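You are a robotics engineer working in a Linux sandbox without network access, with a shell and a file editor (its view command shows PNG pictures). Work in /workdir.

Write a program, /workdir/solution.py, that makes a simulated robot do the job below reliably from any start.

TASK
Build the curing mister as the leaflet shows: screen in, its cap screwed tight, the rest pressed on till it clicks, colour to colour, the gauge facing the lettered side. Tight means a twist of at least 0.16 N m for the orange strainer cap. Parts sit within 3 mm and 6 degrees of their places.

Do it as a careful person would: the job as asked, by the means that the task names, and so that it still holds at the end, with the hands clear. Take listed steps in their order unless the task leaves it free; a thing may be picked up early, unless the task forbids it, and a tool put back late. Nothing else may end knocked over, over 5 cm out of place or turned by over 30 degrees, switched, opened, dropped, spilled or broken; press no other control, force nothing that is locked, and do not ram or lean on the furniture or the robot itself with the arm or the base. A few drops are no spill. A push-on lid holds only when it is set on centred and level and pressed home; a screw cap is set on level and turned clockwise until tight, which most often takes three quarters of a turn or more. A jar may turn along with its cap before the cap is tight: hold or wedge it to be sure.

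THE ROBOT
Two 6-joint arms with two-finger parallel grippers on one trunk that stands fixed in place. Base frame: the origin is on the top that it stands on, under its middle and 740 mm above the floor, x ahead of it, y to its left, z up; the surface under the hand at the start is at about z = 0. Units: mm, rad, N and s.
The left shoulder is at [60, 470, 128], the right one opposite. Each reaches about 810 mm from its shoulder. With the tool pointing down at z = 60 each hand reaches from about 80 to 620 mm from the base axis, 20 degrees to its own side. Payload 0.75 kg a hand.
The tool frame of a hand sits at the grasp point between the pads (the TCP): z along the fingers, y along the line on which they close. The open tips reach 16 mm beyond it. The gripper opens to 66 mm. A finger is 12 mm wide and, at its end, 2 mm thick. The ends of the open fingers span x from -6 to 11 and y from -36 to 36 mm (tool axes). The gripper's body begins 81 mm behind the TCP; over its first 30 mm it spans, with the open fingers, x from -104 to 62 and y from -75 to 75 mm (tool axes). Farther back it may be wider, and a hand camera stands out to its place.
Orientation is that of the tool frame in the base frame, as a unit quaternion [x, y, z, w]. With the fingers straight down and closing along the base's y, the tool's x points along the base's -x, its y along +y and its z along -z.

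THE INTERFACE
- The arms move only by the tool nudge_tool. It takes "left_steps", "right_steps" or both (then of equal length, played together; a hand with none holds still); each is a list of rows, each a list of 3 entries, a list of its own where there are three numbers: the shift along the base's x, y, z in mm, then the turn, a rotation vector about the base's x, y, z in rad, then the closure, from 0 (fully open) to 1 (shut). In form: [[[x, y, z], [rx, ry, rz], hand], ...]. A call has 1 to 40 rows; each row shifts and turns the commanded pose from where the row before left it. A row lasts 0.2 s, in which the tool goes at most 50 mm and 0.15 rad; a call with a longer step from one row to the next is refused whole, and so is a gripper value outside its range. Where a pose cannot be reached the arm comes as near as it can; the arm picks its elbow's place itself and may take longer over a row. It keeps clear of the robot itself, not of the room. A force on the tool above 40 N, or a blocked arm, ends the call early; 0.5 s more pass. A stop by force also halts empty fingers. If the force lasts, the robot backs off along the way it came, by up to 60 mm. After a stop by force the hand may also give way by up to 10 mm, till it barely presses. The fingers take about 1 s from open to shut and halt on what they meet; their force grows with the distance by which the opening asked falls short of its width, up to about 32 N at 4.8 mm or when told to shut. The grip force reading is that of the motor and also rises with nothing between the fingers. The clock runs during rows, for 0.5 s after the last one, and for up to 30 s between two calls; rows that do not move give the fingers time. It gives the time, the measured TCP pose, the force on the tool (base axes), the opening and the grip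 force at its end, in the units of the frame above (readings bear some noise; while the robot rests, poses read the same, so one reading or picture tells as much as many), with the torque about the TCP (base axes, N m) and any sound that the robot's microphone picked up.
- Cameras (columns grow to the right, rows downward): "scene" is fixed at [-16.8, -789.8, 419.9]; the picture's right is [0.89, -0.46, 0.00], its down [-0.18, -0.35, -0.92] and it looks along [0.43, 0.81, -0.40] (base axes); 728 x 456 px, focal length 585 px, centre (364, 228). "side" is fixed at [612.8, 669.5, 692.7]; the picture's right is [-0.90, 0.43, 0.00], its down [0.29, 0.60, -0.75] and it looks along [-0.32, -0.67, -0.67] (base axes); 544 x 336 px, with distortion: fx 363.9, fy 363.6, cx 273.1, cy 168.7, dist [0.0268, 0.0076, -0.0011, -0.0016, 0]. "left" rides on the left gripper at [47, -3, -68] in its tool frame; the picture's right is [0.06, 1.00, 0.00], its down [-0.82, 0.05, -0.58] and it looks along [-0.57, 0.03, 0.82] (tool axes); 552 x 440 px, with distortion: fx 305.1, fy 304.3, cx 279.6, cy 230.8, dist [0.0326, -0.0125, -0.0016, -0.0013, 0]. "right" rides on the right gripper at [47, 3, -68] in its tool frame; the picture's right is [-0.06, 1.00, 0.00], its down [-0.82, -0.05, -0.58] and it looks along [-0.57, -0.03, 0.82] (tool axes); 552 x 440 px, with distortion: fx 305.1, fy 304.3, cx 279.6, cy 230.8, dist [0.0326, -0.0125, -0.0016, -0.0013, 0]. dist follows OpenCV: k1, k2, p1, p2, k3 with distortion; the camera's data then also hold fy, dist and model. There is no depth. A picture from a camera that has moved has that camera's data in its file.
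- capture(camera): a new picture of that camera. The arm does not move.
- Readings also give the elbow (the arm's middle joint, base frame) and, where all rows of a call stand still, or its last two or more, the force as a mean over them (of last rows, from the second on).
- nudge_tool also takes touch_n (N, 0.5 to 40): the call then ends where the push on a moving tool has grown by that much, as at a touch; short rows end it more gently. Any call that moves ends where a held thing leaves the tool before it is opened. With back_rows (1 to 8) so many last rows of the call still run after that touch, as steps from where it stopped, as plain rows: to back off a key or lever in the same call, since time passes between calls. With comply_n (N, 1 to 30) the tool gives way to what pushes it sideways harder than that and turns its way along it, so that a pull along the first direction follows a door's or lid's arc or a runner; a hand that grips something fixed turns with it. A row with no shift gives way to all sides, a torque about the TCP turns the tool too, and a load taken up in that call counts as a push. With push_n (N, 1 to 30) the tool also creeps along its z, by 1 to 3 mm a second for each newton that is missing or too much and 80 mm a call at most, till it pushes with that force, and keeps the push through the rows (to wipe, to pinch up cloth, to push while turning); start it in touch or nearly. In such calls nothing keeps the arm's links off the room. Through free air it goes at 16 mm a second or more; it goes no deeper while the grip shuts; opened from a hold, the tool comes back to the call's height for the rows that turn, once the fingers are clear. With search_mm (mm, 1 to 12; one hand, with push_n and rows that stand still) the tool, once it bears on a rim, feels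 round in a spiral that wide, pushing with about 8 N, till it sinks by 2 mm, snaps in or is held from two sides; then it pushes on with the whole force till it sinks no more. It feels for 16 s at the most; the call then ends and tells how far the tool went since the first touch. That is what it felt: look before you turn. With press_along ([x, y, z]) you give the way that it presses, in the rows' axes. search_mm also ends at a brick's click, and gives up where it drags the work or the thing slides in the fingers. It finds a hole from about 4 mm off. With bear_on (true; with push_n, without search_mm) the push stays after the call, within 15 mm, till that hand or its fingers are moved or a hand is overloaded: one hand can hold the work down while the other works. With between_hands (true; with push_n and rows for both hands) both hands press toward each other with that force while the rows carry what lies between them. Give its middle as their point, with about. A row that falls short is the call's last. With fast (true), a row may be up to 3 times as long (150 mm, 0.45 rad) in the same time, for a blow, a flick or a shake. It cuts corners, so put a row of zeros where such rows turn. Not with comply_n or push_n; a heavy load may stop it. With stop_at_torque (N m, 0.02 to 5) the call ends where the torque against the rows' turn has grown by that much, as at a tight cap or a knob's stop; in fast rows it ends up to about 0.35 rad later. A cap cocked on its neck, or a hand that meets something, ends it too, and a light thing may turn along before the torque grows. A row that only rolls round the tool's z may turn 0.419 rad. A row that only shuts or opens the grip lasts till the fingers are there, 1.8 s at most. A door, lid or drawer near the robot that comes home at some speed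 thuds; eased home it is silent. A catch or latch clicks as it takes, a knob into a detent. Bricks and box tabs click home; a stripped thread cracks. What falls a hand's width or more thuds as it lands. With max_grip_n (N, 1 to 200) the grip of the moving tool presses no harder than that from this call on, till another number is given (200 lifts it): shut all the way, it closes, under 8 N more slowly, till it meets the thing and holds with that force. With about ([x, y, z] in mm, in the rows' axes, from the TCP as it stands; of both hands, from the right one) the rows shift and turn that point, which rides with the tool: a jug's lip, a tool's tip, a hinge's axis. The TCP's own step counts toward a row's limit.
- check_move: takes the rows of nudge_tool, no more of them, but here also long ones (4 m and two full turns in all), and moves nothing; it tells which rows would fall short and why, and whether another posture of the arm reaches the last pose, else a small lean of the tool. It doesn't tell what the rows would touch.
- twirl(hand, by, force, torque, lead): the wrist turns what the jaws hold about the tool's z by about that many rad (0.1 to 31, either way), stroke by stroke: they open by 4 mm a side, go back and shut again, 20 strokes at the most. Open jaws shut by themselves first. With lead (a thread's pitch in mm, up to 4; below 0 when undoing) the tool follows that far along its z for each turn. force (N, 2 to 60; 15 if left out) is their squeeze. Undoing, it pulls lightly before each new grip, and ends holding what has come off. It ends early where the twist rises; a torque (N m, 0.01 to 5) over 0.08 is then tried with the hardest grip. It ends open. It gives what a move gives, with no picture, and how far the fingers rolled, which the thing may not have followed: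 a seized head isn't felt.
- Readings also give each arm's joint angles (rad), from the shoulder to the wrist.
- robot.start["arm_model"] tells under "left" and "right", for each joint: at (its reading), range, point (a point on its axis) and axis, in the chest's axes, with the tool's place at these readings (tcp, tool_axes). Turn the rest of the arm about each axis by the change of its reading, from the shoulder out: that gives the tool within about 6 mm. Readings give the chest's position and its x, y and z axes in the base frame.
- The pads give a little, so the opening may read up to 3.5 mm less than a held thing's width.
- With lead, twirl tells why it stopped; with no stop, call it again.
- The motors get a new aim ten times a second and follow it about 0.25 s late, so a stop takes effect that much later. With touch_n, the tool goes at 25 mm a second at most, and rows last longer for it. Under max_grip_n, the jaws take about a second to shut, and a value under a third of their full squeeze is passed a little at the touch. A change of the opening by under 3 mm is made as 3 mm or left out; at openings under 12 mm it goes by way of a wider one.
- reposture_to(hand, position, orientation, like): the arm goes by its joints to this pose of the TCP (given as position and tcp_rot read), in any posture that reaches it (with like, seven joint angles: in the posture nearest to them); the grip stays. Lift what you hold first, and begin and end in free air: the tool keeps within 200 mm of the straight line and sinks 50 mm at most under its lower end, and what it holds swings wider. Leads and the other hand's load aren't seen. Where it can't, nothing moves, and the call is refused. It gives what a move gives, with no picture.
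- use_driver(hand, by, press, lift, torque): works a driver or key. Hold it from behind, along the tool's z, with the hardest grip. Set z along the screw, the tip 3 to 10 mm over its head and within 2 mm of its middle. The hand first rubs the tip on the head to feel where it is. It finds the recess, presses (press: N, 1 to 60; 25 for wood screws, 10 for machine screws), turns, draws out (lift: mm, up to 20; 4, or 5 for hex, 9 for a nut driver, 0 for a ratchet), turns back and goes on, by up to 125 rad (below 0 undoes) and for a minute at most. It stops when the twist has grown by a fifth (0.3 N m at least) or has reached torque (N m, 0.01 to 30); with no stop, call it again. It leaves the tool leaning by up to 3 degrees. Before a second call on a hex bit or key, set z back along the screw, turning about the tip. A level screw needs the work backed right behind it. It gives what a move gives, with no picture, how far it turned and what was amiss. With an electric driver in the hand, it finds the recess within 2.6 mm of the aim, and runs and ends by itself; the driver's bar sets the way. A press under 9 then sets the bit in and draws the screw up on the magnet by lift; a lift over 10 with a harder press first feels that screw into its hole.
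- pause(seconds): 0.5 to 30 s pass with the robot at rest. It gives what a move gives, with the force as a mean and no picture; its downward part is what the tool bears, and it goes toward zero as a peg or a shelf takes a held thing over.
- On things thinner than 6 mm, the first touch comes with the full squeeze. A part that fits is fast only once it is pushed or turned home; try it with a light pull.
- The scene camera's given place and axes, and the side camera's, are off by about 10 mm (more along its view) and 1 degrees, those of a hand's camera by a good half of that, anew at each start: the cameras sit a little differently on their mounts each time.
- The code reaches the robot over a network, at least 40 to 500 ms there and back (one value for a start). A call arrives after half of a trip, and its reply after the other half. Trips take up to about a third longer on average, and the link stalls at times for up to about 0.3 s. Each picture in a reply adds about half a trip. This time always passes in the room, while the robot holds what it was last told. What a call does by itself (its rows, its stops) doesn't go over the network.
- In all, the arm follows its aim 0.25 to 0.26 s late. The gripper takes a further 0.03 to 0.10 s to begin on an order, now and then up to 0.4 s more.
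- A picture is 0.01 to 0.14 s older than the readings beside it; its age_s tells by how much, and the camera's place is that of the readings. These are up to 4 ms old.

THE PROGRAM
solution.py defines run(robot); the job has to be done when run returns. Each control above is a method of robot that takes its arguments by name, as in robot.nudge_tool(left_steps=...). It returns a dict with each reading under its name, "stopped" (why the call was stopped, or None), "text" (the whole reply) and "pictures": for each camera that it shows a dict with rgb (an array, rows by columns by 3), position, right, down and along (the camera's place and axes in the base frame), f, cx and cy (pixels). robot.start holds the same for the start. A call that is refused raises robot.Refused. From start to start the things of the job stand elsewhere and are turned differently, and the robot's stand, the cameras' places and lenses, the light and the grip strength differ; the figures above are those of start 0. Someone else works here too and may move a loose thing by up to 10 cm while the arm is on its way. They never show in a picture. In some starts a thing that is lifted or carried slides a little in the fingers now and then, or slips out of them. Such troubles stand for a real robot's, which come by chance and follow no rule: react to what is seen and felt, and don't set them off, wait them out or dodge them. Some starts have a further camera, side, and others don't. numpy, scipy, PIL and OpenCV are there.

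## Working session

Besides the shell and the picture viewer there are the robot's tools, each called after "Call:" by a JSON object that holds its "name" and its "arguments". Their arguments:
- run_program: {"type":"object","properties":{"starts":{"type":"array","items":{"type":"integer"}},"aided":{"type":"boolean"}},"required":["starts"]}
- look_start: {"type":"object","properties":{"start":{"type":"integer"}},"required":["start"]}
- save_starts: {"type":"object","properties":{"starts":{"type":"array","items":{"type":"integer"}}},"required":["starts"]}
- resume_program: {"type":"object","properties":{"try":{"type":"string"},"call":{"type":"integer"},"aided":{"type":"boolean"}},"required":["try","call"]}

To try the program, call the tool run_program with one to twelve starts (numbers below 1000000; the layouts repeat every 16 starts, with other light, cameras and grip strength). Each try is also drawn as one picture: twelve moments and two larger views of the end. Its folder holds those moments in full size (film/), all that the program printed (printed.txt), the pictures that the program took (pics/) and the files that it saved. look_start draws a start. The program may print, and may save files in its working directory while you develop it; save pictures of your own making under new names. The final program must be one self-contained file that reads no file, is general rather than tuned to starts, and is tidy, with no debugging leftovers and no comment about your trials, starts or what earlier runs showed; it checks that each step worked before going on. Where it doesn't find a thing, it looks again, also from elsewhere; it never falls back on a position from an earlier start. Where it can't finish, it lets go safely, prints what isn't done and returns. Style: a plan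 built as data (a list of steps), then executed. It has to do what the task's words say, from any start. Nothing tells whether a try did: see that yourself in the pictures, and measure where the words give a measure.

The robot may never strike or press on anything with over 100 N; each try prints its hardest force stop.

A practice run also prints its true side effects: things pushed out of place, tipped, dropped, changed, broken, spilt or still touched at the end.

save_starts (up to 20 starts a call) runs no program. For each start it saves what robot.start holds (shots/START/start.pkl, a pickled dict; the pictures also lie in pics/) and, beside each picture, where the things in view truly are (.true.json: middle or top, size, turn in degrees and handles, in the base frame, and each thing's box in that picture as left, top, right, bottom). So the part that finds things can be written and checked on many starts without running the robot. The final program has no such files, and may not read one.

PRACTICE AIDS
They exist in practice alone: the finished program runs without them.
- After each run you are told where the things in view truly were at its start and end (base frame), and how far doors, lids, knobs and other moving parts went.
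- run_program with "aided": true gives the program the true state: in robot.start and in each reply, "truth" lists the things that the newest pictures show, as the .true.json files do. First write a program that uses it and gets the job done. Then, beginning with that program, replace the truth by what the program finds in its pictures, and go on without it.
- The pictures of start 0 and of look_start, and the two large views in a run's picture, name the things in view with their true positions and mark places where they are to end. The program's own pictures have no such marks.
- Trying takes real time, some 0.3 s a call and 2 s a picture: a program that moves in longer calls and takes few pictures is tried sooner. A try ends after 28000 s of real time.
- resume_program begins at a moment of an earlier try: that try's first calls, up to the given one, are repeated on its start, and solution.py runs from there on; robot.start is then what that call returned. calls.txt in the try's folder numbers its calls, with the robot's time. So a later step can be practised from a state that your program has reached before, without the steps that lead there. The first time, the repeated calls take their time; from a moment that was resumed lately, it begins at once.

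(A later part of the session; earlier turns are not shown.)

```bash
cd /workdir && ls src dev tools && wc -l src/*.py && cat build.py && cat src/10_geometry.py src/20_shapes.py
```

```text
dev:
base0.py
cal1.py
cal2.py
cal3.py
cal4.py
cal5.py
calf.py
col0.py
col1.py
col2.py
colours.pkl
dbg.py
dims.py
dims2.py
exp1.py
exp2.py
exp3.py
exp4.py
exp5.py
exp6.py
fit6.pkl
fit6b.pkl
fv.py
geo0.py
gmm.py
grip.py
init6.pkl
lib.py
mounts.pkl
off.py
sid.py
sid2.py
sid3.py
t_col.py
t_j.py
t_loc.py
t_loc2.py
t_mount.py
t_ortho.py

src:
10_geometry.py
20_shapes.py
25_parts.py
30_colours.py
35_vision.py
38_room.py
40_search.py
45_calibration.py
50_arm.py

tools:
crops.py
logview.py
mont.py
plot.py
starts_table.py
  135 src/10_geometry.py
  182 src/20_shapes.py
   94 src/25_parts.py
   33 src/30_colours.py
  229 src/35_vision.py
  131 src/38_room.py
  181 src/40_search.py
   67 src/45_calibration.py
   94 src/50_arm.py
 1146 total
import sys,glob
code='\n\n'.join(open(f).read() for f in sorted(glob.glob('/workdir/src/*.py')))
open('/workdir/dev/lib.py','w').write(code)
if len(sys.argv)>1:
    extra=''.join('\n\n'+open(f).read() for f in sys.argv[1:] if f!='final')
    open('/workdir/solution.py','w').write(code+extra)
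"""Builds the curing mister with two arms, guided by the hand cameras.

Poses are 4x4 matrices (mm, base frame). A part's own frame has its origin in the mouth of its
socket and z along its axis, pointing up once it is fitted.
"""
from dataclasses import dataclass
from functools import cached_property

import cv2
import numpy as np
from scipy.spatial import ConvexHull
from scipy.spatial.transform import Rotation

DEG = np.pi / 180
X, Y, Z = 0, 1, 2
RANDOM = np.random.default_rng(1)


# ---------------------------------------------------------------- geometry

def shift(x=0.0, y=0.0, z=0.0):
    """Translation; like the other helpers here it also works on stacks."""
    offset = np.stack(np.broadcast_arrays(x, y, z), -1)
    pose = np.tile(np.eye(4), offset.shape[:-1] + (1, 1))
    pose[..., :3, 3] = offset
    return pose


def turn(axis, angle):
    pose = np.tile(np.eye(4), np.shape(angle) + (1, 1))
    i, j = (axis + 1) % 3, (axis + 2) % 3
    pose[..., i, i] = pose[..., j, j] = np.cos(angle)
    pose[..., j, i] = np.sin(angle)
    pose[..., i, j] = -np.sin(angle)
    return pose


def frame(rotation, position):
    pose = np.eye(4)
    pose[:3, :3], pose[:3, 3] = rotation, position
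    return pose


def inv(pose):
    back = pose.copy()
    back[..., :3, :3] = np.swapaxes(pose[..., :3, :3], -1, -2)
    back[..., :3, 3:] = -back[..., :3, :3] @ pose[..., :3, 3:]
    return back


def rotate(pose, vectors):
    return vectors @ np.swapaxes(pose[..., :3, :3], -1, -2)


def apply(pose, points):
    return rotate(pose, points) + (pose[..., None, :3, 3] if pose.ndim > 2 else pose[:3, 3])


def norm(vectors):
    return np.sqrt((np.asarray(vectors) ** 2).sum(-1))


def unit(vectors):
    return vectors / np.maximum(norm(vectors), 1e-9)[..., None]


def wrap(angle):
    return (angle + np.pi) % (2 * np.pi) - np.pi


def moved(pose, step):
    """The pose shifted by step[:3] and turned about its origin by step[3:], in the outer axes."""
    return frame(cv2.Rodrigues(np.array(step[3:], float))[0] @ pose[:3, :3], pose[:3, 3] + step[:3])


def between(start, end):
    """The step that moves start to end."""
    spin = Rotation.from_matrix(end[:3, :3] @ start[:3, :3].T).as_rotvec()
    return np.r_[end[:3, 3] - start[:3, 3], spin]


def tilt_of(pose):
    """Angle between the pose's z axis and straight up."""
    return np.arccos(np.clip(pose[..., 2, 2], -1, 1))


def heading(vector):
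    return np.arctan2(vector[..., 1], vector[..., 0])


# ---------------------------------------------------------------- arm kinematics

UPPER_ARM, FOREARM, HAND, ELBOW_CRANK = 305.9, 300.0, 199.7, 0.196
SIDES = {"left": -1, "right": 1}
JOINT_LOW = np.array([-2.2, -1.5, 0.50, -1.9, 0.22, -2.85])
JOINT_HIGH = np.array([2.9, 1.15, 2.85, 1.9, 2.10, 2.85])


def shoulder(side):
    return np.array([60.0, -470.0 * side, 128.0])


def links(side, joints):
    """Frames of the elbow, the wrist and the tool."""
    q = np.moveaxis(joints, -1, 0)
    waist = shift(*shoulder(side)) @ turn(Z, side * q[0])
    elbow = waist @ turn(Y, q[1] + ELBOW_CRANK) @ shift(z=UPPER_ARM) @ turn(Y, q[2] - ELBOW_CRANK)
    wrist = elbow @ shift(z=FOREARM) @ turn(Z, side * q[3]) @ turn(Y, q[4])
    return elbow, wrist, wrist @ turn(Z, side * q[5]) @ shift(z=HAND)


def forward(side, joints):
    return links(side, joints)[2]


def inverse(side, tool):
    """Joint angles for a tool pose; out of reach, those of the stretched arm."""
    wrist = tool[..., :3, 3] - HAND * tool[..., :3, 2] - shoulder(side)
    cosine = (norm(wrist) ** 2 - UPPER_ARM ** 2 - FOREARM ** 2) / (2 * UPPER_ARM * FOREARM)
    bend = np.arccos(np.clip(cosine, -1, 1))
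    lift = (np.arctan2(norm(wrist[..., :2]), wrist[..., 2])
            - np.arctan2(FOREARM * np.sin(bend), UPPER_ARM + FOREARM * np.cos(bend)))
    rest = turn(Y, -lift - bend) @ turn(Z, -heading(wrist)) @ tool
    return np.stack([side * heading(wrist), lift - ELBOW_CRANK, bend + ELBOW_CRANK,
                     side * heading(rest[..., :2, 2]), tilt_of(rest),
                     side * np.arctan2(rest[..., 2, 1], -rest[..., 2, 0])], -1)


def within_limits(joints, margin=0.0):
    return ((joints > JOINT_LOW + margin) & (joints < JOINT_HIGH - margin)).all(-1)


def jacobian(side, joints):
    tool = forward(side, joints)
    return np.array([between(tool, other) for other in forward(side, joints + 1e-5 * np.eye(6))]).T / 1e-5
# ---------------------------------------------------------------- shapes

MATERIALS = ["other", "red", "yellow", "green", "blue", "orange", "black", "white", "steel", "mesh",
             "brass", "block", "wood", "finger"]


def cone(material, low, high, radius, top_radius=None, at=(0, 0, 0), axis=(0, 0, 1)):
    """A cylinder or cut cone: base point, axis, length, both radii, material."""
    return np.r_[np.add(at, np.multiply(axis, low)), axis, high - low, radius, top_radius or radius,
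                 MATERIALS.index(material)]


class Shape:
    """A solid made of cones and convex hulls, with sample points on its edges and faces."""

    def __init__(self, cones=(), hulls=(), edge_step=1.5, face_step=4.0):
        self.cones = np.array(cones, float).reshape(-1, 10)
        self.hulls = [(MATERIALS.index(material), ConvexHull(corners)) for material, corners in hulls]
        self.planes = [np.unique(hull.equations.round(5), axis=0) for _, hull in self.hulls]
        self.edge_step, self.face_step = edge_step, face_step

    @staticmethod
    def _ring(axis, radius, step):
        angles = np.linspace(0, 2 * np.pi, max(8, int(2 * np.pi * radius / step)), endpoint=False)[:, None]
        first = unit(np.cross(axis, [1, 0.1, 0]))
        return np.cos(angles) * first + np.sin(angles) * np.cross(axis, first)

    @cached_property
    def creases(self):
        """Rows of point and direction along all sharp edges."""
        rows = []
        for piece in self.cones:
            base, axis = piece[:3], piece[3:6]
            for height, radius in ((0, piece[7]), (piece[6], piece[8])):
                ring = self._ring(axis, radius, self.edge_step)
                rows.append(np.c_[base + axis * height + radius * ring, np.cross(axis, ring)])
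        for _, hull in self.hulls:
            for face, corner in np.ndindex(hull.neighbors.shape):
                other = hull.neighbors[face, corner]
                if other > face and hull.equations[face, :3] @ hull.equations[other, :3] < 0.9999:
                    start, end = hull.points[np.delete(hull.simplices[face], corner)]
                    count = int(norm(end - start) / (2 * self.edge_step)) + 1
                    points = start + (end - start) * (np.arange(count)[:, None] + 0.5) / count
                    rows.append(np.c_[points, np.tile(unit(end - start), (count, 1))])
        return np.vstack(rows)

    def outline(self, eye):
        """The creases and the cones' flanks as seen from a point in the shape's frame."""
        rows = [self.creases]
        for piece in self.cones:
            base, axis, length, radius = piece[:3], piece[3:6], piece[6], piece[7]
            slope, height = (piece[8] - radius) / length, (eye - base) @ axis
            across = eye - base - height * axis
            cosine = (radius + slope * height) / (norm(across) + 1e-9)
            count = int(length / self.edge_step * 1.5)
            if abs(cosine) < 0.98 and count > 1:
                heights = (np.arange(count)[:, None] + 0.5) / count * length
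                for sine in np.sqrt(1 - cosine ** 2) * np.array([-1, 1]):
                    out = unit(across) * cosine + np.cross(axis, unit(across)) * sine
                    rows.append(np.c_[base + axis * heights + out * (radius + slope * heights),
                                      np.tile(unit(axis + slope * out), (count, 1))])
        return np.hsplit(np.vstack(rows), 2)

    @cached_property
    def skin(self):
        """Points, normals, areas and materials of samples of the outer surface."""
        rows, step = [], self.face_step

        def add(points, normals, area, material):
            rows.append(np.c_[points, np.broadcast_to(normals, points.shape),
                              np.tile([area / len(points), material], (len(points), 1))])

        for piece in self.cones:
            base, axis, (length, low, high, material) = piece[:3], piece[3:6], piece[6:]
            count = max(1, round(length / step))
            for share in (np.arange(count) + 0.5) / count:
                radius = low + share * (high - low)
                ring = self._ring(axis, radius, step * 1.3)
                add(base + axis * share * length + ring * radius, unit(ring + axis * (low - high) / length),
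                    2 * np.pi * radius * np.hypot(length, low - high) / count, material)
            for height, radius, way in ((0, low, -1), (length, high, 1)):
                count = max(1, round(radius / step))
                for inner in (np.arange(count) + 0.5) / count * radius:
                    add(base + axis * height + inner * self._ring(axis, inner, step * 1.3), way * axis,
                        2 * np.pi * inner * radius / count, material)
        for material, hull in self.hulls:
            for corners, plane in zip(hull.points[hull.simplices], hull.equations):
                area = norm(np.cross(corners[1] - corners[0], corners[2] - corners[0])) / 2
                if area > step ** 2:
                    add(RANDOM.dirichlet([1, 1, 1], int(area / step ** 2 / 3) + 1) @ corners, plane[:3], area, material)
        rows = np.vstack(rows)
        rows = rows[~self.contains(rows[:, :3] + 0.3 * rows[:, 3:6])]
        return rows[:, :3], rows[:, 3:6], rows[:, 6], rows[:, 7].astype(int)

    @cached_property
    def convex_pieces(self):
        """Corner points of each convex piece."""
        rings = [self._ring(piece[3:6], 1, 0.4) for piece in self.cones]
        return [np.vstack([piece[:3] + ring * piece[7], piece[:3] + piece[3:6] * piece[6] + ring * piece[8]])
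                for piece, ring in zip(self.cones, rings)] + [hull.points for _, hull in self.hulls]

    def contains(self, points):
        inside = np.zeros(len(points), bool)
        for piece in self.cones:
            height = (points - piece[:3]) @ piece[3:6]
            radius = piece[7] + (piece[8] - piece[7]) * height / piece[6]
            inside |= (height > 0) & (height < piece[6]) & (norm(points - piece[:3]) ** 2 < radius ** 2 + height ** 2)
        for planes in self.planes:
            inside |= (points @ planes[:, :3].T + planes[:, 3] < 0).all(1)
        return inside


def cast(scene, rays):
    """Depth, material and scene index of what unit rays from the origin hit in [(shape, pose)]."""
    depth, material, item = np.full(len(rays), np.inf), np.zeros(len(rays), int), np.full(len(rays), -1)
    cones = np.vstack([np.c_[apply(pose, shape.cones[:, :3]), rotate(pose, shape.cones[:, 3:6]),
                             shape.cones[:, 6:], np.full(len(shape.cones), index)]
                       for index, (shape, pose) in enumerate(scene)])
    middle = cones[:, :3] + cones[:, 3:6] * cones[:, 6:7] / 2
    bound = norm(middle) ** 2 - cones[:, 6] ** 2 / 4 - cones[:, 7:9].max(1) ** 2
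    which, ray = np.nonzero(middle @ rays.T > np.sqrt(np.maximum(bound, 0))[:, None])
    cones, way = cones[which], rays[ray]
    base, axis, length = cones[:, :3], cones[:, 3:6], cones[:, 6]
    along, offset = (way * axis).sum(1) + 1e-12, (base * axis).sum(1)
    slope = (cones[:, 8] - cones[:, 7]) / length
    radius = cones[:, 7] - slope * offset
    a = 1 - along ** 2 * (1 + slope ** 2) + 1e-12
    b = along * offset - (way * base).sum(1) - radius * slope * along
    square = b ** 2 - a * (norm(base) ** 2 - offset ** 2 - radius ** 2)
    first, second = (-b - np.sqrt(abs(square))) / a, (-b + np.sqrt(abs(square))) / a
    caps = np.array([offset, offset + length]) / along
    near = np.maximum(np.where((a > 0) | (slope * along > 0), first, -np.inf), caps.min(0))
    far = np.minimum(np.where((a > 0) | (slope * along <= 0), second, np.inf), caps.max(0))
    hits = np.nonzero((square > 0) & (near < far) & (near > 0))[0]
    hits = hits[np.argsort(-near[hits])]
    depth[ray[hits]], material[ray[hits]], item[ray[hits]] = near[hits], cones[hits, 9], cones[hits, 10]
    for index, (shape, pose) in enumerate(scene):
        for (hull_material, _), planes in zip(shape.hulls, shape.planes):
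            normals = rotate(pose, planes[:, :3])
            facing = normals @ rays.T + 1e-12
            reach = (normals @ pose[:3, 3] - planes[:, 3])[:, None] / facing
            near, far = np.where(facing < 0, reach, -np.inf).max(0), np.where(facing > 0, reach, np.inf).min(0)
            hits = (near < far) & (near > 0) & (near < depth)
            depth[hits], material[hits], item[hits] = near[hits], hull_material, index
    return depth, material, item


def finger_shape(side):
    """One finger in the tool frame, with the gripper shut."""
    tip = [(7.4, 17), (-2.5, 17), (1.3, -1)]
    profiles = [tip + [(15.7, -25), (5.7, -25)], [(15.7, -25), (5.7, -25), (8.8, -42), (18.2, -38)],
                [(18.2, -38), (8.8, -42), (18, -51), (24.9, -45), (26.2, -51), (21.7, -57), (17, -55)],
                [(2.5, 17)] + tip[1:] + [(-17.6, -48.3), (-26.3, -48.3)],
                [(-17.6, -48.3), (-26.3, -48.3), (-31, -62), (-23, -62)],
                [(21.7, -57), (17, -55), (-25, -60), (-25, -75), (18, -75)]]
    return Shape(hulls=[("finger", [(x, side * (PAD_SLOPE * (FINGER_TIP - z) + thickness), z) for x, z in profile
                                    for thickness in (0, min(20, 1.9 + 0.44 * (FINGER_TIP - z)))])
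                        for profile in profiles], edge_step=0.6)


FINGER_TIP, PAD_SLOPE = 17.0, 0.102
FINGERS = {side: finger_shape(side) for side in (1, -1)}


def finger_outline(width):
    """Points and directions along the finger edges that stand out against any background."""
    points, ways = [], []
    for side in (1, -1):
        def corner(x, z, outer=False):
            back = FINGER_TIP - z
            return np.array([x, side * (width / 2 + (1.9 + 0.442 * back if outer else PAD_SLOPE * back)), z])

        for start, end, way, shares in ((corner(7.4, 17), corner(-2.5, 17), -1, np.linspace(0.2, 0.8, 8)),
                                        (corner(-2.5, 17), corner(-25.1, -45), -1, np.linspace(0.04, 0.9, 25)),
                                        (corner(7.4, 17, True), corner(15.8, -25, True), 1, np.linspace(0.04, 0.9, 25))):
            points.append(start + (end - start) * shares[:, None])
            ways.append(np.tile(unit(end - start) * way * side, (len(shares), 1)))
    return np.vstack(points), np.vstack(ways)


def finger_scene(tool, width):
    return [(shape, tool @ shift(y=side * width / 2)) for side, shape in FINGERS.items()]
```

```bash
cd /workdir && cat src/25_parts.py src/35_vision.py; cut -c1-160 src/30_colours.py
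```

```text
# ---------------------------------------------------------------- the board, the block and the parts

BOARD_TOP, BOARD_HALF = 12.0, np.array([165, 420])
PEGS = [(62, y) for y in (-365, -295, -225, 235, 320)]
BLOCK_TOP, BLOCK_HALF, WASHER, SPIGOT_LENGTH = 37.0, np.array([150, 55]), 3.0, 10.5
WELL, WELL_TOP = (-116, 24), 22.0
SPIGOTS = {"gauge": (-46, 30, 4.9, "steel"), "drain cap": (-119, -36, 3.9, "black"), "hose tail": (-51, -31, 4.9, "blue"),
           "red riser": (14, 30, 4.9, "red"), "yellow riser": (67, 30, 4.9, "yellow"), "green riser": (120, 30, 4.9, "green"),
           "red knob": (14, -31, 3.9, "red"), "yellow knob": (67, -31, 3.9, "yellow"), "green knob": (120, -31, 3.9, "green")}


def slab(half, profile):
    return [(sx * (half[0] - inset), sy * (half[1] - inset), z) for sx in (-1, 1) for sy in (-1, 1) for inset, z in profile]


def block_shape(fitted=()):
    """The block and the parts on it. The origin is the middle of the top face; the lettered side faces -y."""
    cones = [cone("brass", 0, WELL_TOP, 16.4, at=WELL + (0,))]
    hulls = [("block", slab(BLOCK_HALF, ((2, 0), (0, -2), (0, -23.5), (1.5, -25))))]
    for x, y, radius, colour in SPIGOTS.values():
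        cones.append(cone("brass", WASHER, WASHER + SPIGOT_LENGTH, radius, at=(x, y, 0)))
        if colour == "steel":
            hulls.append((colour, [(x + 12.4 * np.cos(a), y + 12.4 * np.sin(a), z)
                                   for a in np.arange(6) * 60 * DEG for z in (0, WASHER)]))
        else:
            cones.append(cone(colour, 0, WASHER, 12.45, at=(x, y, 0)))
    for part in fitted:
        cones += list(part.shape.cones + np.r_[part.seat, np.zeros(7)])
    return Shape(cones, hulls, edge_step=2.2, face_step=7.0)


BOARD = Shape([cone("wood", 0, 12, 4.5, at=peg + (0,)) for peg in PEGS],
              [("wood", slab(BOARD_HALF, ((1, 0), (0, -1), (0, -BOARD_TOP))))], edge_step=4.0, face_step=18.0)


@dataclass(eq=False)
class Part:
    """seat: where its origin belongs on the block; entry: how far above that it first meets its spigot or well.

    grips: (height, radius) of the places to hold it; lying: its tilt when it lies; bore: its socket's radius.
    """
    name: str
    shape: Shape
    colours: tuple
    length: float
    grips: tuple
    seat: tuple
    entry: float = SPIGOT_LENGTH
    lying: float = 90 * DEG
    bore: float = 0.0
    round: bool = True
    reversible: bool = False
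    stands_on_head: bool = False
    merit: float = 0.0
    pose: np.ndarray = None
    fitted: bool = False

    def middle(self, pose=None):
        pose = self.pose if pose is None else pose
        return pose[..., :3, 3] + pose[..., :3, 2] * self.length / 2


def make_parts():
    """All the parts by name, those that are hardest to mistake first."""
    def on_spigot(name, height=0.0):
        return SPIGOTS[name][:2] + (WASHER + height,)

    risers, knobs, nozzles = [], [], []
    for colour, length in (("red", 78), ("yellow", 103), ("green", 128)):
        riser = [cone(colour, 0, 17.5, 10.5), cone("white", 17.5, length - 14.5, 6.9),
                 cone("white", length - 14.5, length - 10, 8.6), cone("brass", length - 10, length, 3.9)]
        knob = [cone(colour, 0, 12.4, 9.6), cone(colour, 12.4, 15.4, 9.6, 14.4), cone(colour, 15.4, 25.8, 14.4),
                cone(colour, 25.8, 27, 14.4, 12.5)]
        nozzle = [cone(colour, 0, 18.8, 9.5), cone(colour, 18.8, 23, 9.5, 5), cone("brass", 23, 28, 3.8)]
        risers.append(Part(colour + " riser", Shape(riser, face_step=5.0), (colour,), length, ((11, 10.5),),
                           on_spigot(colour + " riser"), lying=91.5 * DEG))
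        knobs.append(Part(colour + " knob", Shape(knob), (colour,), 27, ((20.5, 14.4), (16.5, 14.4)),
                          on_spigot(colour + " knob"), lying=93 * DEG, stands_on_head=True))
        nozzles.append(Part(colour + " nozzle", Shape(nozzle, face_step=3.5), (colour,), 28, ((11, 9.5),),
                            on_spigot(colour + " riser", length - 10), entry=10))
    dial = dict(at=(0, 0, 40), axis=(0, 1, 0))
    gauge = [cone("steel", 0, 17.8, 10.5), cone("steel", 17.8, 21, 4.1), cone("black", -8.9, 8.9, 20, **dial),
             cone("white", -9.1, -8.9, 17.5, **dial)]
    screen = [cone("white", 0, 4, 11.5), cone("mesh", 4, 38, 10.9), cone("white", 38, 42, 11.5)]
    others = [Part("strainer cap", Shape([cone("orange", 0, 40, 20.9), cone("orange", 40, 42, 20.9, 18.5)], face_step=6.0),
                   ("orange",), 42, ((30, 20.9),), WELL + (6,), entry=WELL_TOP - 6, bore=17),
              Part("gauge", Shape(gauge, face_step=5.0), ("black", "steel"), 60, ((40, 20), (40, 8.9)),
                   on_spigot("gauge"), lying=92 * DEG, round=False),
              Part("hose tail", Shape([cone("blue", 0, 17.6, 10.5), cone("blue", 17.6, 46, 7.7, 6.5)]), ("blue",), 46,
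                   ((11, 10.5),), on_spigot("hose tail"), lying=97 * DEG),
              Part("screen", Shape(screen), ("white", "mesh"), 42, ((32, 11),), WELL + (2,), entry=WELL_TOP - 2, reversible=True),
              Part("drain cap", Shape([cone("black", 0, 19.2, 9.45), cone("black", 19.2, 20, 9.45, 8.2)], face_step=3.0),
                   ("black",), 20, ((11, 9.45),), on_spigot("drain cap"), bore=4.3)]
    return {part.name: part for part in risers + knobs + nozzles + others}
COLOUR_LOW, COLOUR_STEP, COLOUR_CELLS = np.array([-1.1, -1.8, -2.0]), np.array([0.025, 0.025, 0.125]), (104, 104, 30)


def colour_cells(features):
    cells = ((features - COLOUR_LOW.astype(np.float32)) / COLOUR_STEP.astype(np.float32)).astype(np.int32)
    return np.ravel_multi_index(np.moveaxis(cells, -1, 0), COLOUR_CELLS, mode="clip")


def colour_tables():
    """Per colour cell: how common it is, and the evidence for each material. The last cell is 'unseen'."""
    grid = COLOUR_LOW + COLOUR_STEP * (np.indices(COLOUR_CELLS).reshape(3, -1).T + 0.5)
    density = np.zeros((len(grid), len(MATERIALS)), np.float32)
    for material, weight, mean, (aa, ba, bb, ca, cb, cc) in COLOURS:
        root = np.array([[aa, 0, 0], [ba, bb, 0], [ca, cb, cc]])
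        distance = norm((grid - mean) @ np.linalg.inv(root).T) ** 2
        density[:, MATERIALS.index(material)] += weight / (aa * bb * cc) * (1 + distance / 12) ** -7.5
    shares = np.where(np.isin(MATERIALS, ["other", "wood"]), 1, 0.02).astype(np.float32)
    overall = density @ shares + 0.01
    evidence = np.clip(np.log(density / (overall[:, None] - density * (shares == 1)) + 1e-9) / 2, -1, 1)
    return np.log(overall), np.pad(evidence, ((0, 1), (0, 0)))


COMMONNESS, EVIDENCE = colour_tables()
UNSEEN = len(COMMONNESS)


class View:
    """An undistorted hand-camera picture, with the camera's pose and the fingers that block it."""

    def __init__(self, picture):
        self.focal = np.array([picture["f"], picture.get("fy", picture["f"])])
        self.centre = np.array([picture["cx"], picture["cy"]])
        self.size = np.array(picture["rgb"].shape[1::-1])
        matrix = np.array([[self.focal[0], 0, self.centre[0]], [0, self.focal[1], self.centre[1]], [0, 0, 1]])
        maps = cv2.initUndistortRectifyMap(matrix, np.array(picture.get("dist", np.zeros(5)), float), None, matrix,
                                           tuple(self.size.tolist()), cv2.CV_32FC1)
        self.rgb = cv2.remap(picture["rgb"].astype(np.float32), *maps, cv2.INTER_LINEAR, borderMode=cv2.BORDER_REPLICATE)
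        left, _, right = np.linalg.svd(np.c_[picture["right"], picture["down"], picture["along"]])
        self.reported = self.camera = frame(left @ right, picture["position"])
        self.blockers = []

    def pixels(self, points):
        """Where points given in the camera's frame appear."""
        return points[..., :2] / np.maximum(points[..., 2:], 1) * self.focal + self.centre

    def rays(self, pixels):
        return unit(np.concatenate([(pixels - self.centre) / self.focal, np.ones(pixels.shape[:-1] + (1,))], -1))

    def shows(self, pixels, margin=6):
        return ((pixels > margin) & (pixels < self.size - 1 - margin)).all(-1)

    def sample(self, pixels):
        return cv2.remap(self.rgb, pixels.astype(np.float32), None, cv2.INTER_LINEAR, borderMode=cv2.BORDER_REPLICATE)

    def silhouette(self, scene, grow):
        """Mask of the pixels covered by [(shape, pose in the camera's frame)]."""
        mask = np.zeros(self.rgb.shape[:2], np.uint8)
        for shape, pose in scene:
            for corners in shape.convex_pieces:
                points = apply(pose, corners)
                if points[:, 2].max() > 10:
                    pixels = np.clip(self.pixels(points), -9000, 9000).round().astype(np.int32)
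                    cv2.fillConvexPoly(mask, cv2.convexHull(pixels), 1)
        return cv2.dilate(mask, np.ones((2 * grow + 1,) * 2, np.uint8)) > 0

    def colours(self, hidden):
        """Each pixel's two log colour ratios, less the picture's cast, and log brightness against its surroundings."""
        rgb = cv2.GaussianBlur(self.rgb, (0, 0), 0.7) + np.float32(10)
        grey = rgb.mean(2)
        small = np.where(hidden, np.median(grey[~hidden]), grey)[4::8, 4::8].clip(0, 255).astype(np.uint8)
        window = int(np.clip(8 * self.focal[0] / max(self.camera[2, 3], 1), 6, 24)) * 2 + 1
        around = cv2.resize(cv2.medianBlur(small, window).astype(np.float32), grey.shape[::-1])
        features = np.log(np.dstack([rgb[..., 0] / rgb[..., 1], rgb[..., 2] / rgb[..., 1], grey / around]))
        some = features[::11, ::11][~hidden[::11, ::11]]
        casts = np.stack(np.meshgrid(*[np.arange(-7, 8) * 0.02] * 2, [0.0]), -1).reshape(-1, 1, 3)
        fits = COMMONNESS[colour_cells(some - casts)].mean(1) - (norm(casts[:, 0]) / 0.2) ** 2
        return features - casts[fits.argmax(), 0].astype(np.float32)

    @cached_property
    def cells(self):
        hidden = self.silhouette(self.blockers, 3)
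        cells = colour_cells(self.colours(hidden))
        cells[hidden] = cells[[0, -1]] = cells[:, [0, -1]] = UNSEEN
        return cells

    def cells_at(self, pixels, cells=None):
        column, row = np.moveaxis(np.clip(pixels + 0.5, 0, self.size - 1).astype(np.int32), -1, 0)
        return (self.cells if cells is None else cells)[row, column]


def agreement(shape, poses, view, cells=None):
    """For each pose: the seen area of the shape (mm^2) and that area weighted by colour evidence."""
    points, normals, areas, materials = shape.skin
    poses = inv(view.camera) @ poses
    points, normals = apply(poses, points), rotate(poses, normals)
    seen = view.cells_at(view.pixels(points), cells)
    areas = areas * np.maximum(-(points * normals).sum(-1) / norm(points), 0) * (seen != UNSEEN)
    return areas.sum(-1), (areas * EVIDENCE[seen, materials]).sum(-1)


def visible_edges(view, scene):
    """Edge points of scene[0] that part two materials: points, outward image normals, inner material."""
    shape, pose = scene[0]
    points, ways = shape.outline(inv(pose)[:3, 3])
    placed = apply(pose, points)
    keep = view.shows(view.pixels(placed)) & (placed[:, 2] > 15)
    points, placed, pixels = points[keep], placed[keep], view.pixels(placed[keep])
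    normals = unit(view.pixels(placed + 0.1 * rotate(pose, ways[keep])) - pixels)[:, ::-1] * [1, -1]
    rays = view.rays(np.vstack([pixels + normals * offset for offset in (0, -0.4, 0.4, -2, 2)]))
    depth, material, item = (values.reshape(5, -1) for values in cast(scene, rays))
    keep = ((depth[0] > norm(placed) - 0.5) & (material[1] != material[2])
            & (material[1] == material[3]) & (material[2] == material[4]))
    flip = (item[1] != 0) & (item[2] == 0)
    normals[flip] *= -1
    return points[keep], normals[keep], np.where(flip, material[2], material[1])[keep]


def find_edges(view, pixels, normals, inner, reach):
    """Offset along each normal to the likeliest edge, and its weight."""
    offsets = np.arange(-reach - 2.5, reach + 2.51, 0.5)
    line = pixels[:, None] + normals[:, None] * offsets[:, None]
    profile = sum(view.sample(line + side * normals[:, None, ::-1] * [1, -1]) for side in (-1, 0, 1)) / 3
    logs = np.log(profile + 12)
    logs -= 0.7 * logs.mean(2, keepdims=True)
    strength, contrast = norm(profile[:, 7:-3] - profile[:, 3:-7]), norm(logs[:, 7:-3] - logs[:, 3:-7])
    evidence = EVIDENCE[view.cells_at(line), inner[:, None]]
    peaks = np.zeros(strength.shape, bool)
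    peaks[:, 1:-1] = (strength[:, 1:-1] >= strength[:, 2:]) & (strength[:, 1:-1] > strength[:, :-2])
    offsets = offsets[5:-5]
    score = (peaks * np.minimum(contrast, 0.3) * np.exp(-0.5 * (offsets / reach) ** 2)
             * np.exp(0.5 * (evidence[:, :-10] - evidence[:, 10:])))
    rows, best = np.arange(len(pixels)), np.clip(score.argmax(1), 1, len(offsets) - 2)
    before, top, after = (strength[rows, best + step] for step in (-1, 0, 1))
    fine = np.clip(0.5 * (before - after) / (before - 2 * top + after - 1e-9), -1, 1)
    return offsets[best] + 0.5 * fine, (score[rows, best] > 0.04) * np.minimum(top / 20, 1)


def edge_rows(view, points, normals, pivot):
    """How far each edge point moves along its normal (px) per step about the pivot; all in the camera's frame."""
    scaled = normals * view.focal / points[:, 2:]
    rows = np.c_[scaled, -(scaled * points[:, :2]).sum(1) / points[:, 2]]
    return np.c_[rows, np.cross(points - pivot, rows)]


def stiffness(spread, axes=np.eye(4)):
    """Information matrix of a pose from its spreads (3 in mm, 3 in degrees) along the given axes."""
    both = np.kron(np.eye(2), axes[:3, :3])
    return both @ np.diag((np.array(spread) * [1, 1, 1, DEG, DEG, DEG]) ** -2.0) @ both.T


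@dataclass
class Fit:
    pose: np.ndarray
    information: np.ndarray
    support: float
    count: int


def fit_edges(shape, pose, views, prior, others=(), reaches=(5, 3, 2), anchor=None, play=0.01):
    """Refines a pose on the edges in the views.

    The prior ties it to the anchor, the others may hide it, and each view may be off by `play` pixels.
    """
    anchor, slips = pose if anchor is None else anchor, np.zeros(2 * len(views))
    ties = np.diag(np.r_[np.zeros(6), np.full(len(slips), play ** -2.0)])
    ties[:6, :6] = prior
    for reach in reaches:
        matches = []
        for index, view in enumerate(views):
            to_camera = inv(view.camera)
            scene = [(thing, to_camera @ place) for thing, place in [(shape, pose), *others]] + view.blockers
            points, normals, inner = visible_edges(view, scene)
            if len(points):
                pixels = view.pixels(apply(scene[0][1], points)) + slips[2 * index:][:2]
                offsets, weights = find_edges(view, pixels, normals, inner, reach)
                matches.append((view, points, normals, np.kron(np.eye(len(views))[index], normals),
                                pixels + normals * offsets[:, None], weights))
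        if not matches:
            return Fit(pose, np.zeros((6, 6)), 0.0, 0)
        weights = np.concatenate([match[-1] for match in matches])
        for _ in range(4):
            rows, misses = [], []
            for view, points, normals, slip_rows, found, _ in matches:
                seen = inv(view.camera) @ pose
                placed = apply(seen, points)
                own_rows = edge_rows(view, placed, normals, seen[:3, 3]).reshape(-1, 3) @ view.camera[:3, :3].T
                rows.append(np.hstack([own_rows.reshape(-1, 6), slip_rows]))
                misses.append(((found - view.pixels(placed)) * normals).sum(1) - slip_rows @ slips)
            rows, misses = np.vstack(rows), np.concatenate(misses)
            weighted = rows.T * weights / (1 + (misses / max(0.5, reach / 4)) ** 2)
            step = np.linalg.solve(weighted @ rows + ties, weighted @ misses + ties @ np.r_[between(pose, anchor), -slips])
            pose, slips = moved(pose, step[:6]), slips + step[6:]
    return Fit(pose, (weighted @ rows)[:6, :6], np.mean((weights > 0.4) & (abs(misses) < 1)), len(misses))


def finger_edges(view, tool, width):
    """The fingers' outline: points in the tool frame, their pixels and outward image normals."""
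    points, ways = finger_outline(width)
    pixels = view.pixels(apply(tool, points))
    return points, pixels, unit(view.pixels(apply(tool, points + 0.1 * ways)) - pixels)[..., ::-1] * [1, -1]


def fit_mount(views, widths, mount):
    """The camera's pose in the tool frame, from the dark fingers' outlines; None if they aren't found."""
    start = inv(mount)
    grid = np.stack(np.meshgrid(np.arange(-18, 19, 2), np.arange(-18, 19, 2), np.arange(-27, 28, 3)), -1).reshape(-1, 3)
    tools, scores = shift(*grid.T) @ start, 0
    for view, width in zip(views, widths):
        _, pixels, normals = finger_edges(view, tools, width)
        inside, outside = (view.sample(pixels + side * normals).mean(2) for side in (-5, 5))
        scores += (np.clip(np.log((outside + 8) / (inside + 8)), 0, 0.7) * (inside < 80) * view.shows(pixels)).sum(1)
    tool, prior = tools[scores.argmax()], stiffness((4, 4, 7, 0.7, 0.7, 0.7))
    for reach in (9, 6, 4, 3, 2, 2):
        lines = []
        for view, width in zip(views, widths):
            points, pixels, normals = finger_edges(view, tool, width)
            offsets = np.arange(-reach - 1, reach + 1.01, 0.25)
            grey = view.sample(pixels[:, None] + normals[:, None] * offsets[:, None]).mean(2)
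            rise = (grey[:, 8:] - grey[:, :-8]) * (grey[:, :-8] < grey.min(1, keepdims=True) * 2 + 40)
            keep = view.shows(pixels, 8) & (rise.max(1) > 10)
            found = pixels + normals * offsets[4:-4][rise.argmax(1), None]
            lines.append((view, points[keep], normals[keep], found[keep]))
        for _ in range(6):
            rows = np.vstack([edge_rows(view, apply(tool, points), normals, tool[:3, 3]) for view, points, normals, _ in lines])
            misses = np.concatenate([((found - view.pixels(apply(tool, points))) * normals).sum(1)
                                     for view, points, normals, found in lines])
            weighted = rows.T / (max(0.4, reach / 5) ** 2 + misses ** 2)
            tool = moved(tool, np.linalg.solve(weighted @ rows + prior, weighted @ misses + prior @ between(tool, start)))
    return inv(tool) if np.sum(abs(misses) < 0.7) > 70 * len(views) else None
# ---------------------------------------------------------------- pictures

# The materials' colours as mixtures over log(red / green), log(blue / green) and log(contrast):
# material, share, mean, lower triangle of the covariance's root. "wood" and "other" are the background.
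COLOURS = [
    ("wood", 0.500, (0.27, -0.22, -0.01), (0.031, -0.015, 0.030, -0.017, 0.003, 0.120)),
    ("other", 0.250, (-0.05, -0.22, 0.03), (0.029, 0.007, 0.034, 0.002, 0.010, 0.130)),
    ("other", 0.240, (0.04, -0.03, 0.02), (0.030, -0.005, 0.030, 0.000, 0.000, 0.150)),
    ("other", 0.010, (0.10, -0.19, 0.07), (0.051, -0.009, 0.067, -0.059, 0.255, 0.254)),
    ("red", 0.798, (0.83, -0.15, 0.06), (0.158, -0.036, 0.040, -0.086, 0.046, 0.213)),
    ("red", 0.202, (0.99, -0.24, -0.39), (0.096, -0.004, 0.055, -0.025, 0.148, 0.308)),
    ("yellow", 0.412, (0.22, -0.90, 0.30), (0.048, -0.042, 0.133, -0.091, 0.003, 0.260)),
    ("yellow", 0.354, (0.27, -1.15, -0.02), (0.048, -0.030, 0.135, -0.181, -0.022, 0.318)),
    ("yellow", 0.233, (0.10, -0.61, 0.38), (0.073, -0.123, 0.143, 0.042, -0.021, 0.208)),
    ("green", 0.805, (-0.46, -0.44, 0.07), (0.094, 0.064, 0.047, 0.086, 0.075, 0.218)),
    ("green", 0.182, (-0.41, -0.54, -0.58), (0.117, 0.032, 0.052, -0.018, 0.117, 0.288)),
    ("blue", 1.000, (-0.36, 0.41, 0.04), (0.081, -0.035, 0.037, 0.020, -0.017, 0.257)),
    ("orange", 0.611, (0.52, -0.76, -0.03), (0.057, -0.082, 0.110, -0.123, -0.061, 0.330)),
    ("orange", 0.389, (0.44, -0.61, 0.29), (0.082, -0.068, 0.102, -0.019, 0.056, 0.192)),
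    ("black", 0.836, (0.05, -0.03, -0.30), (0.035, -0.006, 0.033, -0.055, 0.044, 0.257)),
    ("black", 0.164, (0.16, -0.12, -1.07), (0.059, -0.035, 0.045, -0.067, 0.026, 0.235)),
    ("white", 0.609, (0.05, -0.07, 0.49), (0.043, -0.029, 0.049, -0.100, 0.110, 0.264)),
    ("white", 0.308, (0.06, -0.08, 0.41), (0.044, -0.031, 0.051, -0.118, 0.127, 0.267)),
    ("white", 0.083, (0.08, -0.12, 0.18), (0.040, -0.009, 0.044, -0.037, 0.086, 0.235)),
    ("steel", 1.000, (0.07, -0.07, 0.27), (0.042, -0.018, 0.040, -0.138, 0.101, 0.310)),
    ("mesh", 0.775, (0.18, -0.14, -0.44), (0.057, -0.040, 0.041, -0.130, 0.060, 0.201)),
    ("mesh", 0.225, (0.05, -0.04, -0.28), (0.039, -0.012, 0.035, -0.041, 0.011, 0.217)),
    ("brass", 0.818, (0.23, -0.68, -0.01), (0.052, -0.060, 0.091, -0.039, 0.078, 0.316)),
    ("brass", 0.143, (0.10, -0.25, 0.42), (0.074, -0.097, 0.103, -0.205, 0.106, 0.236)),
    ("brass", 0.038, (0.26, -0.63, -0.39), (0.239, -0.164, 0.288, 0.025, 0.019, 0.245)),
    ("block", 0.948, (-0.09, 0.02, 0.11), (0.039, -0.007, 0.031, -0.013, 0.014, 0.217)),
    ("block", 0.052, (0.02, -0.05, -0.46), (0.069, -0.028, 0.038, -0.003, 0.014, 0.246)),
]
```

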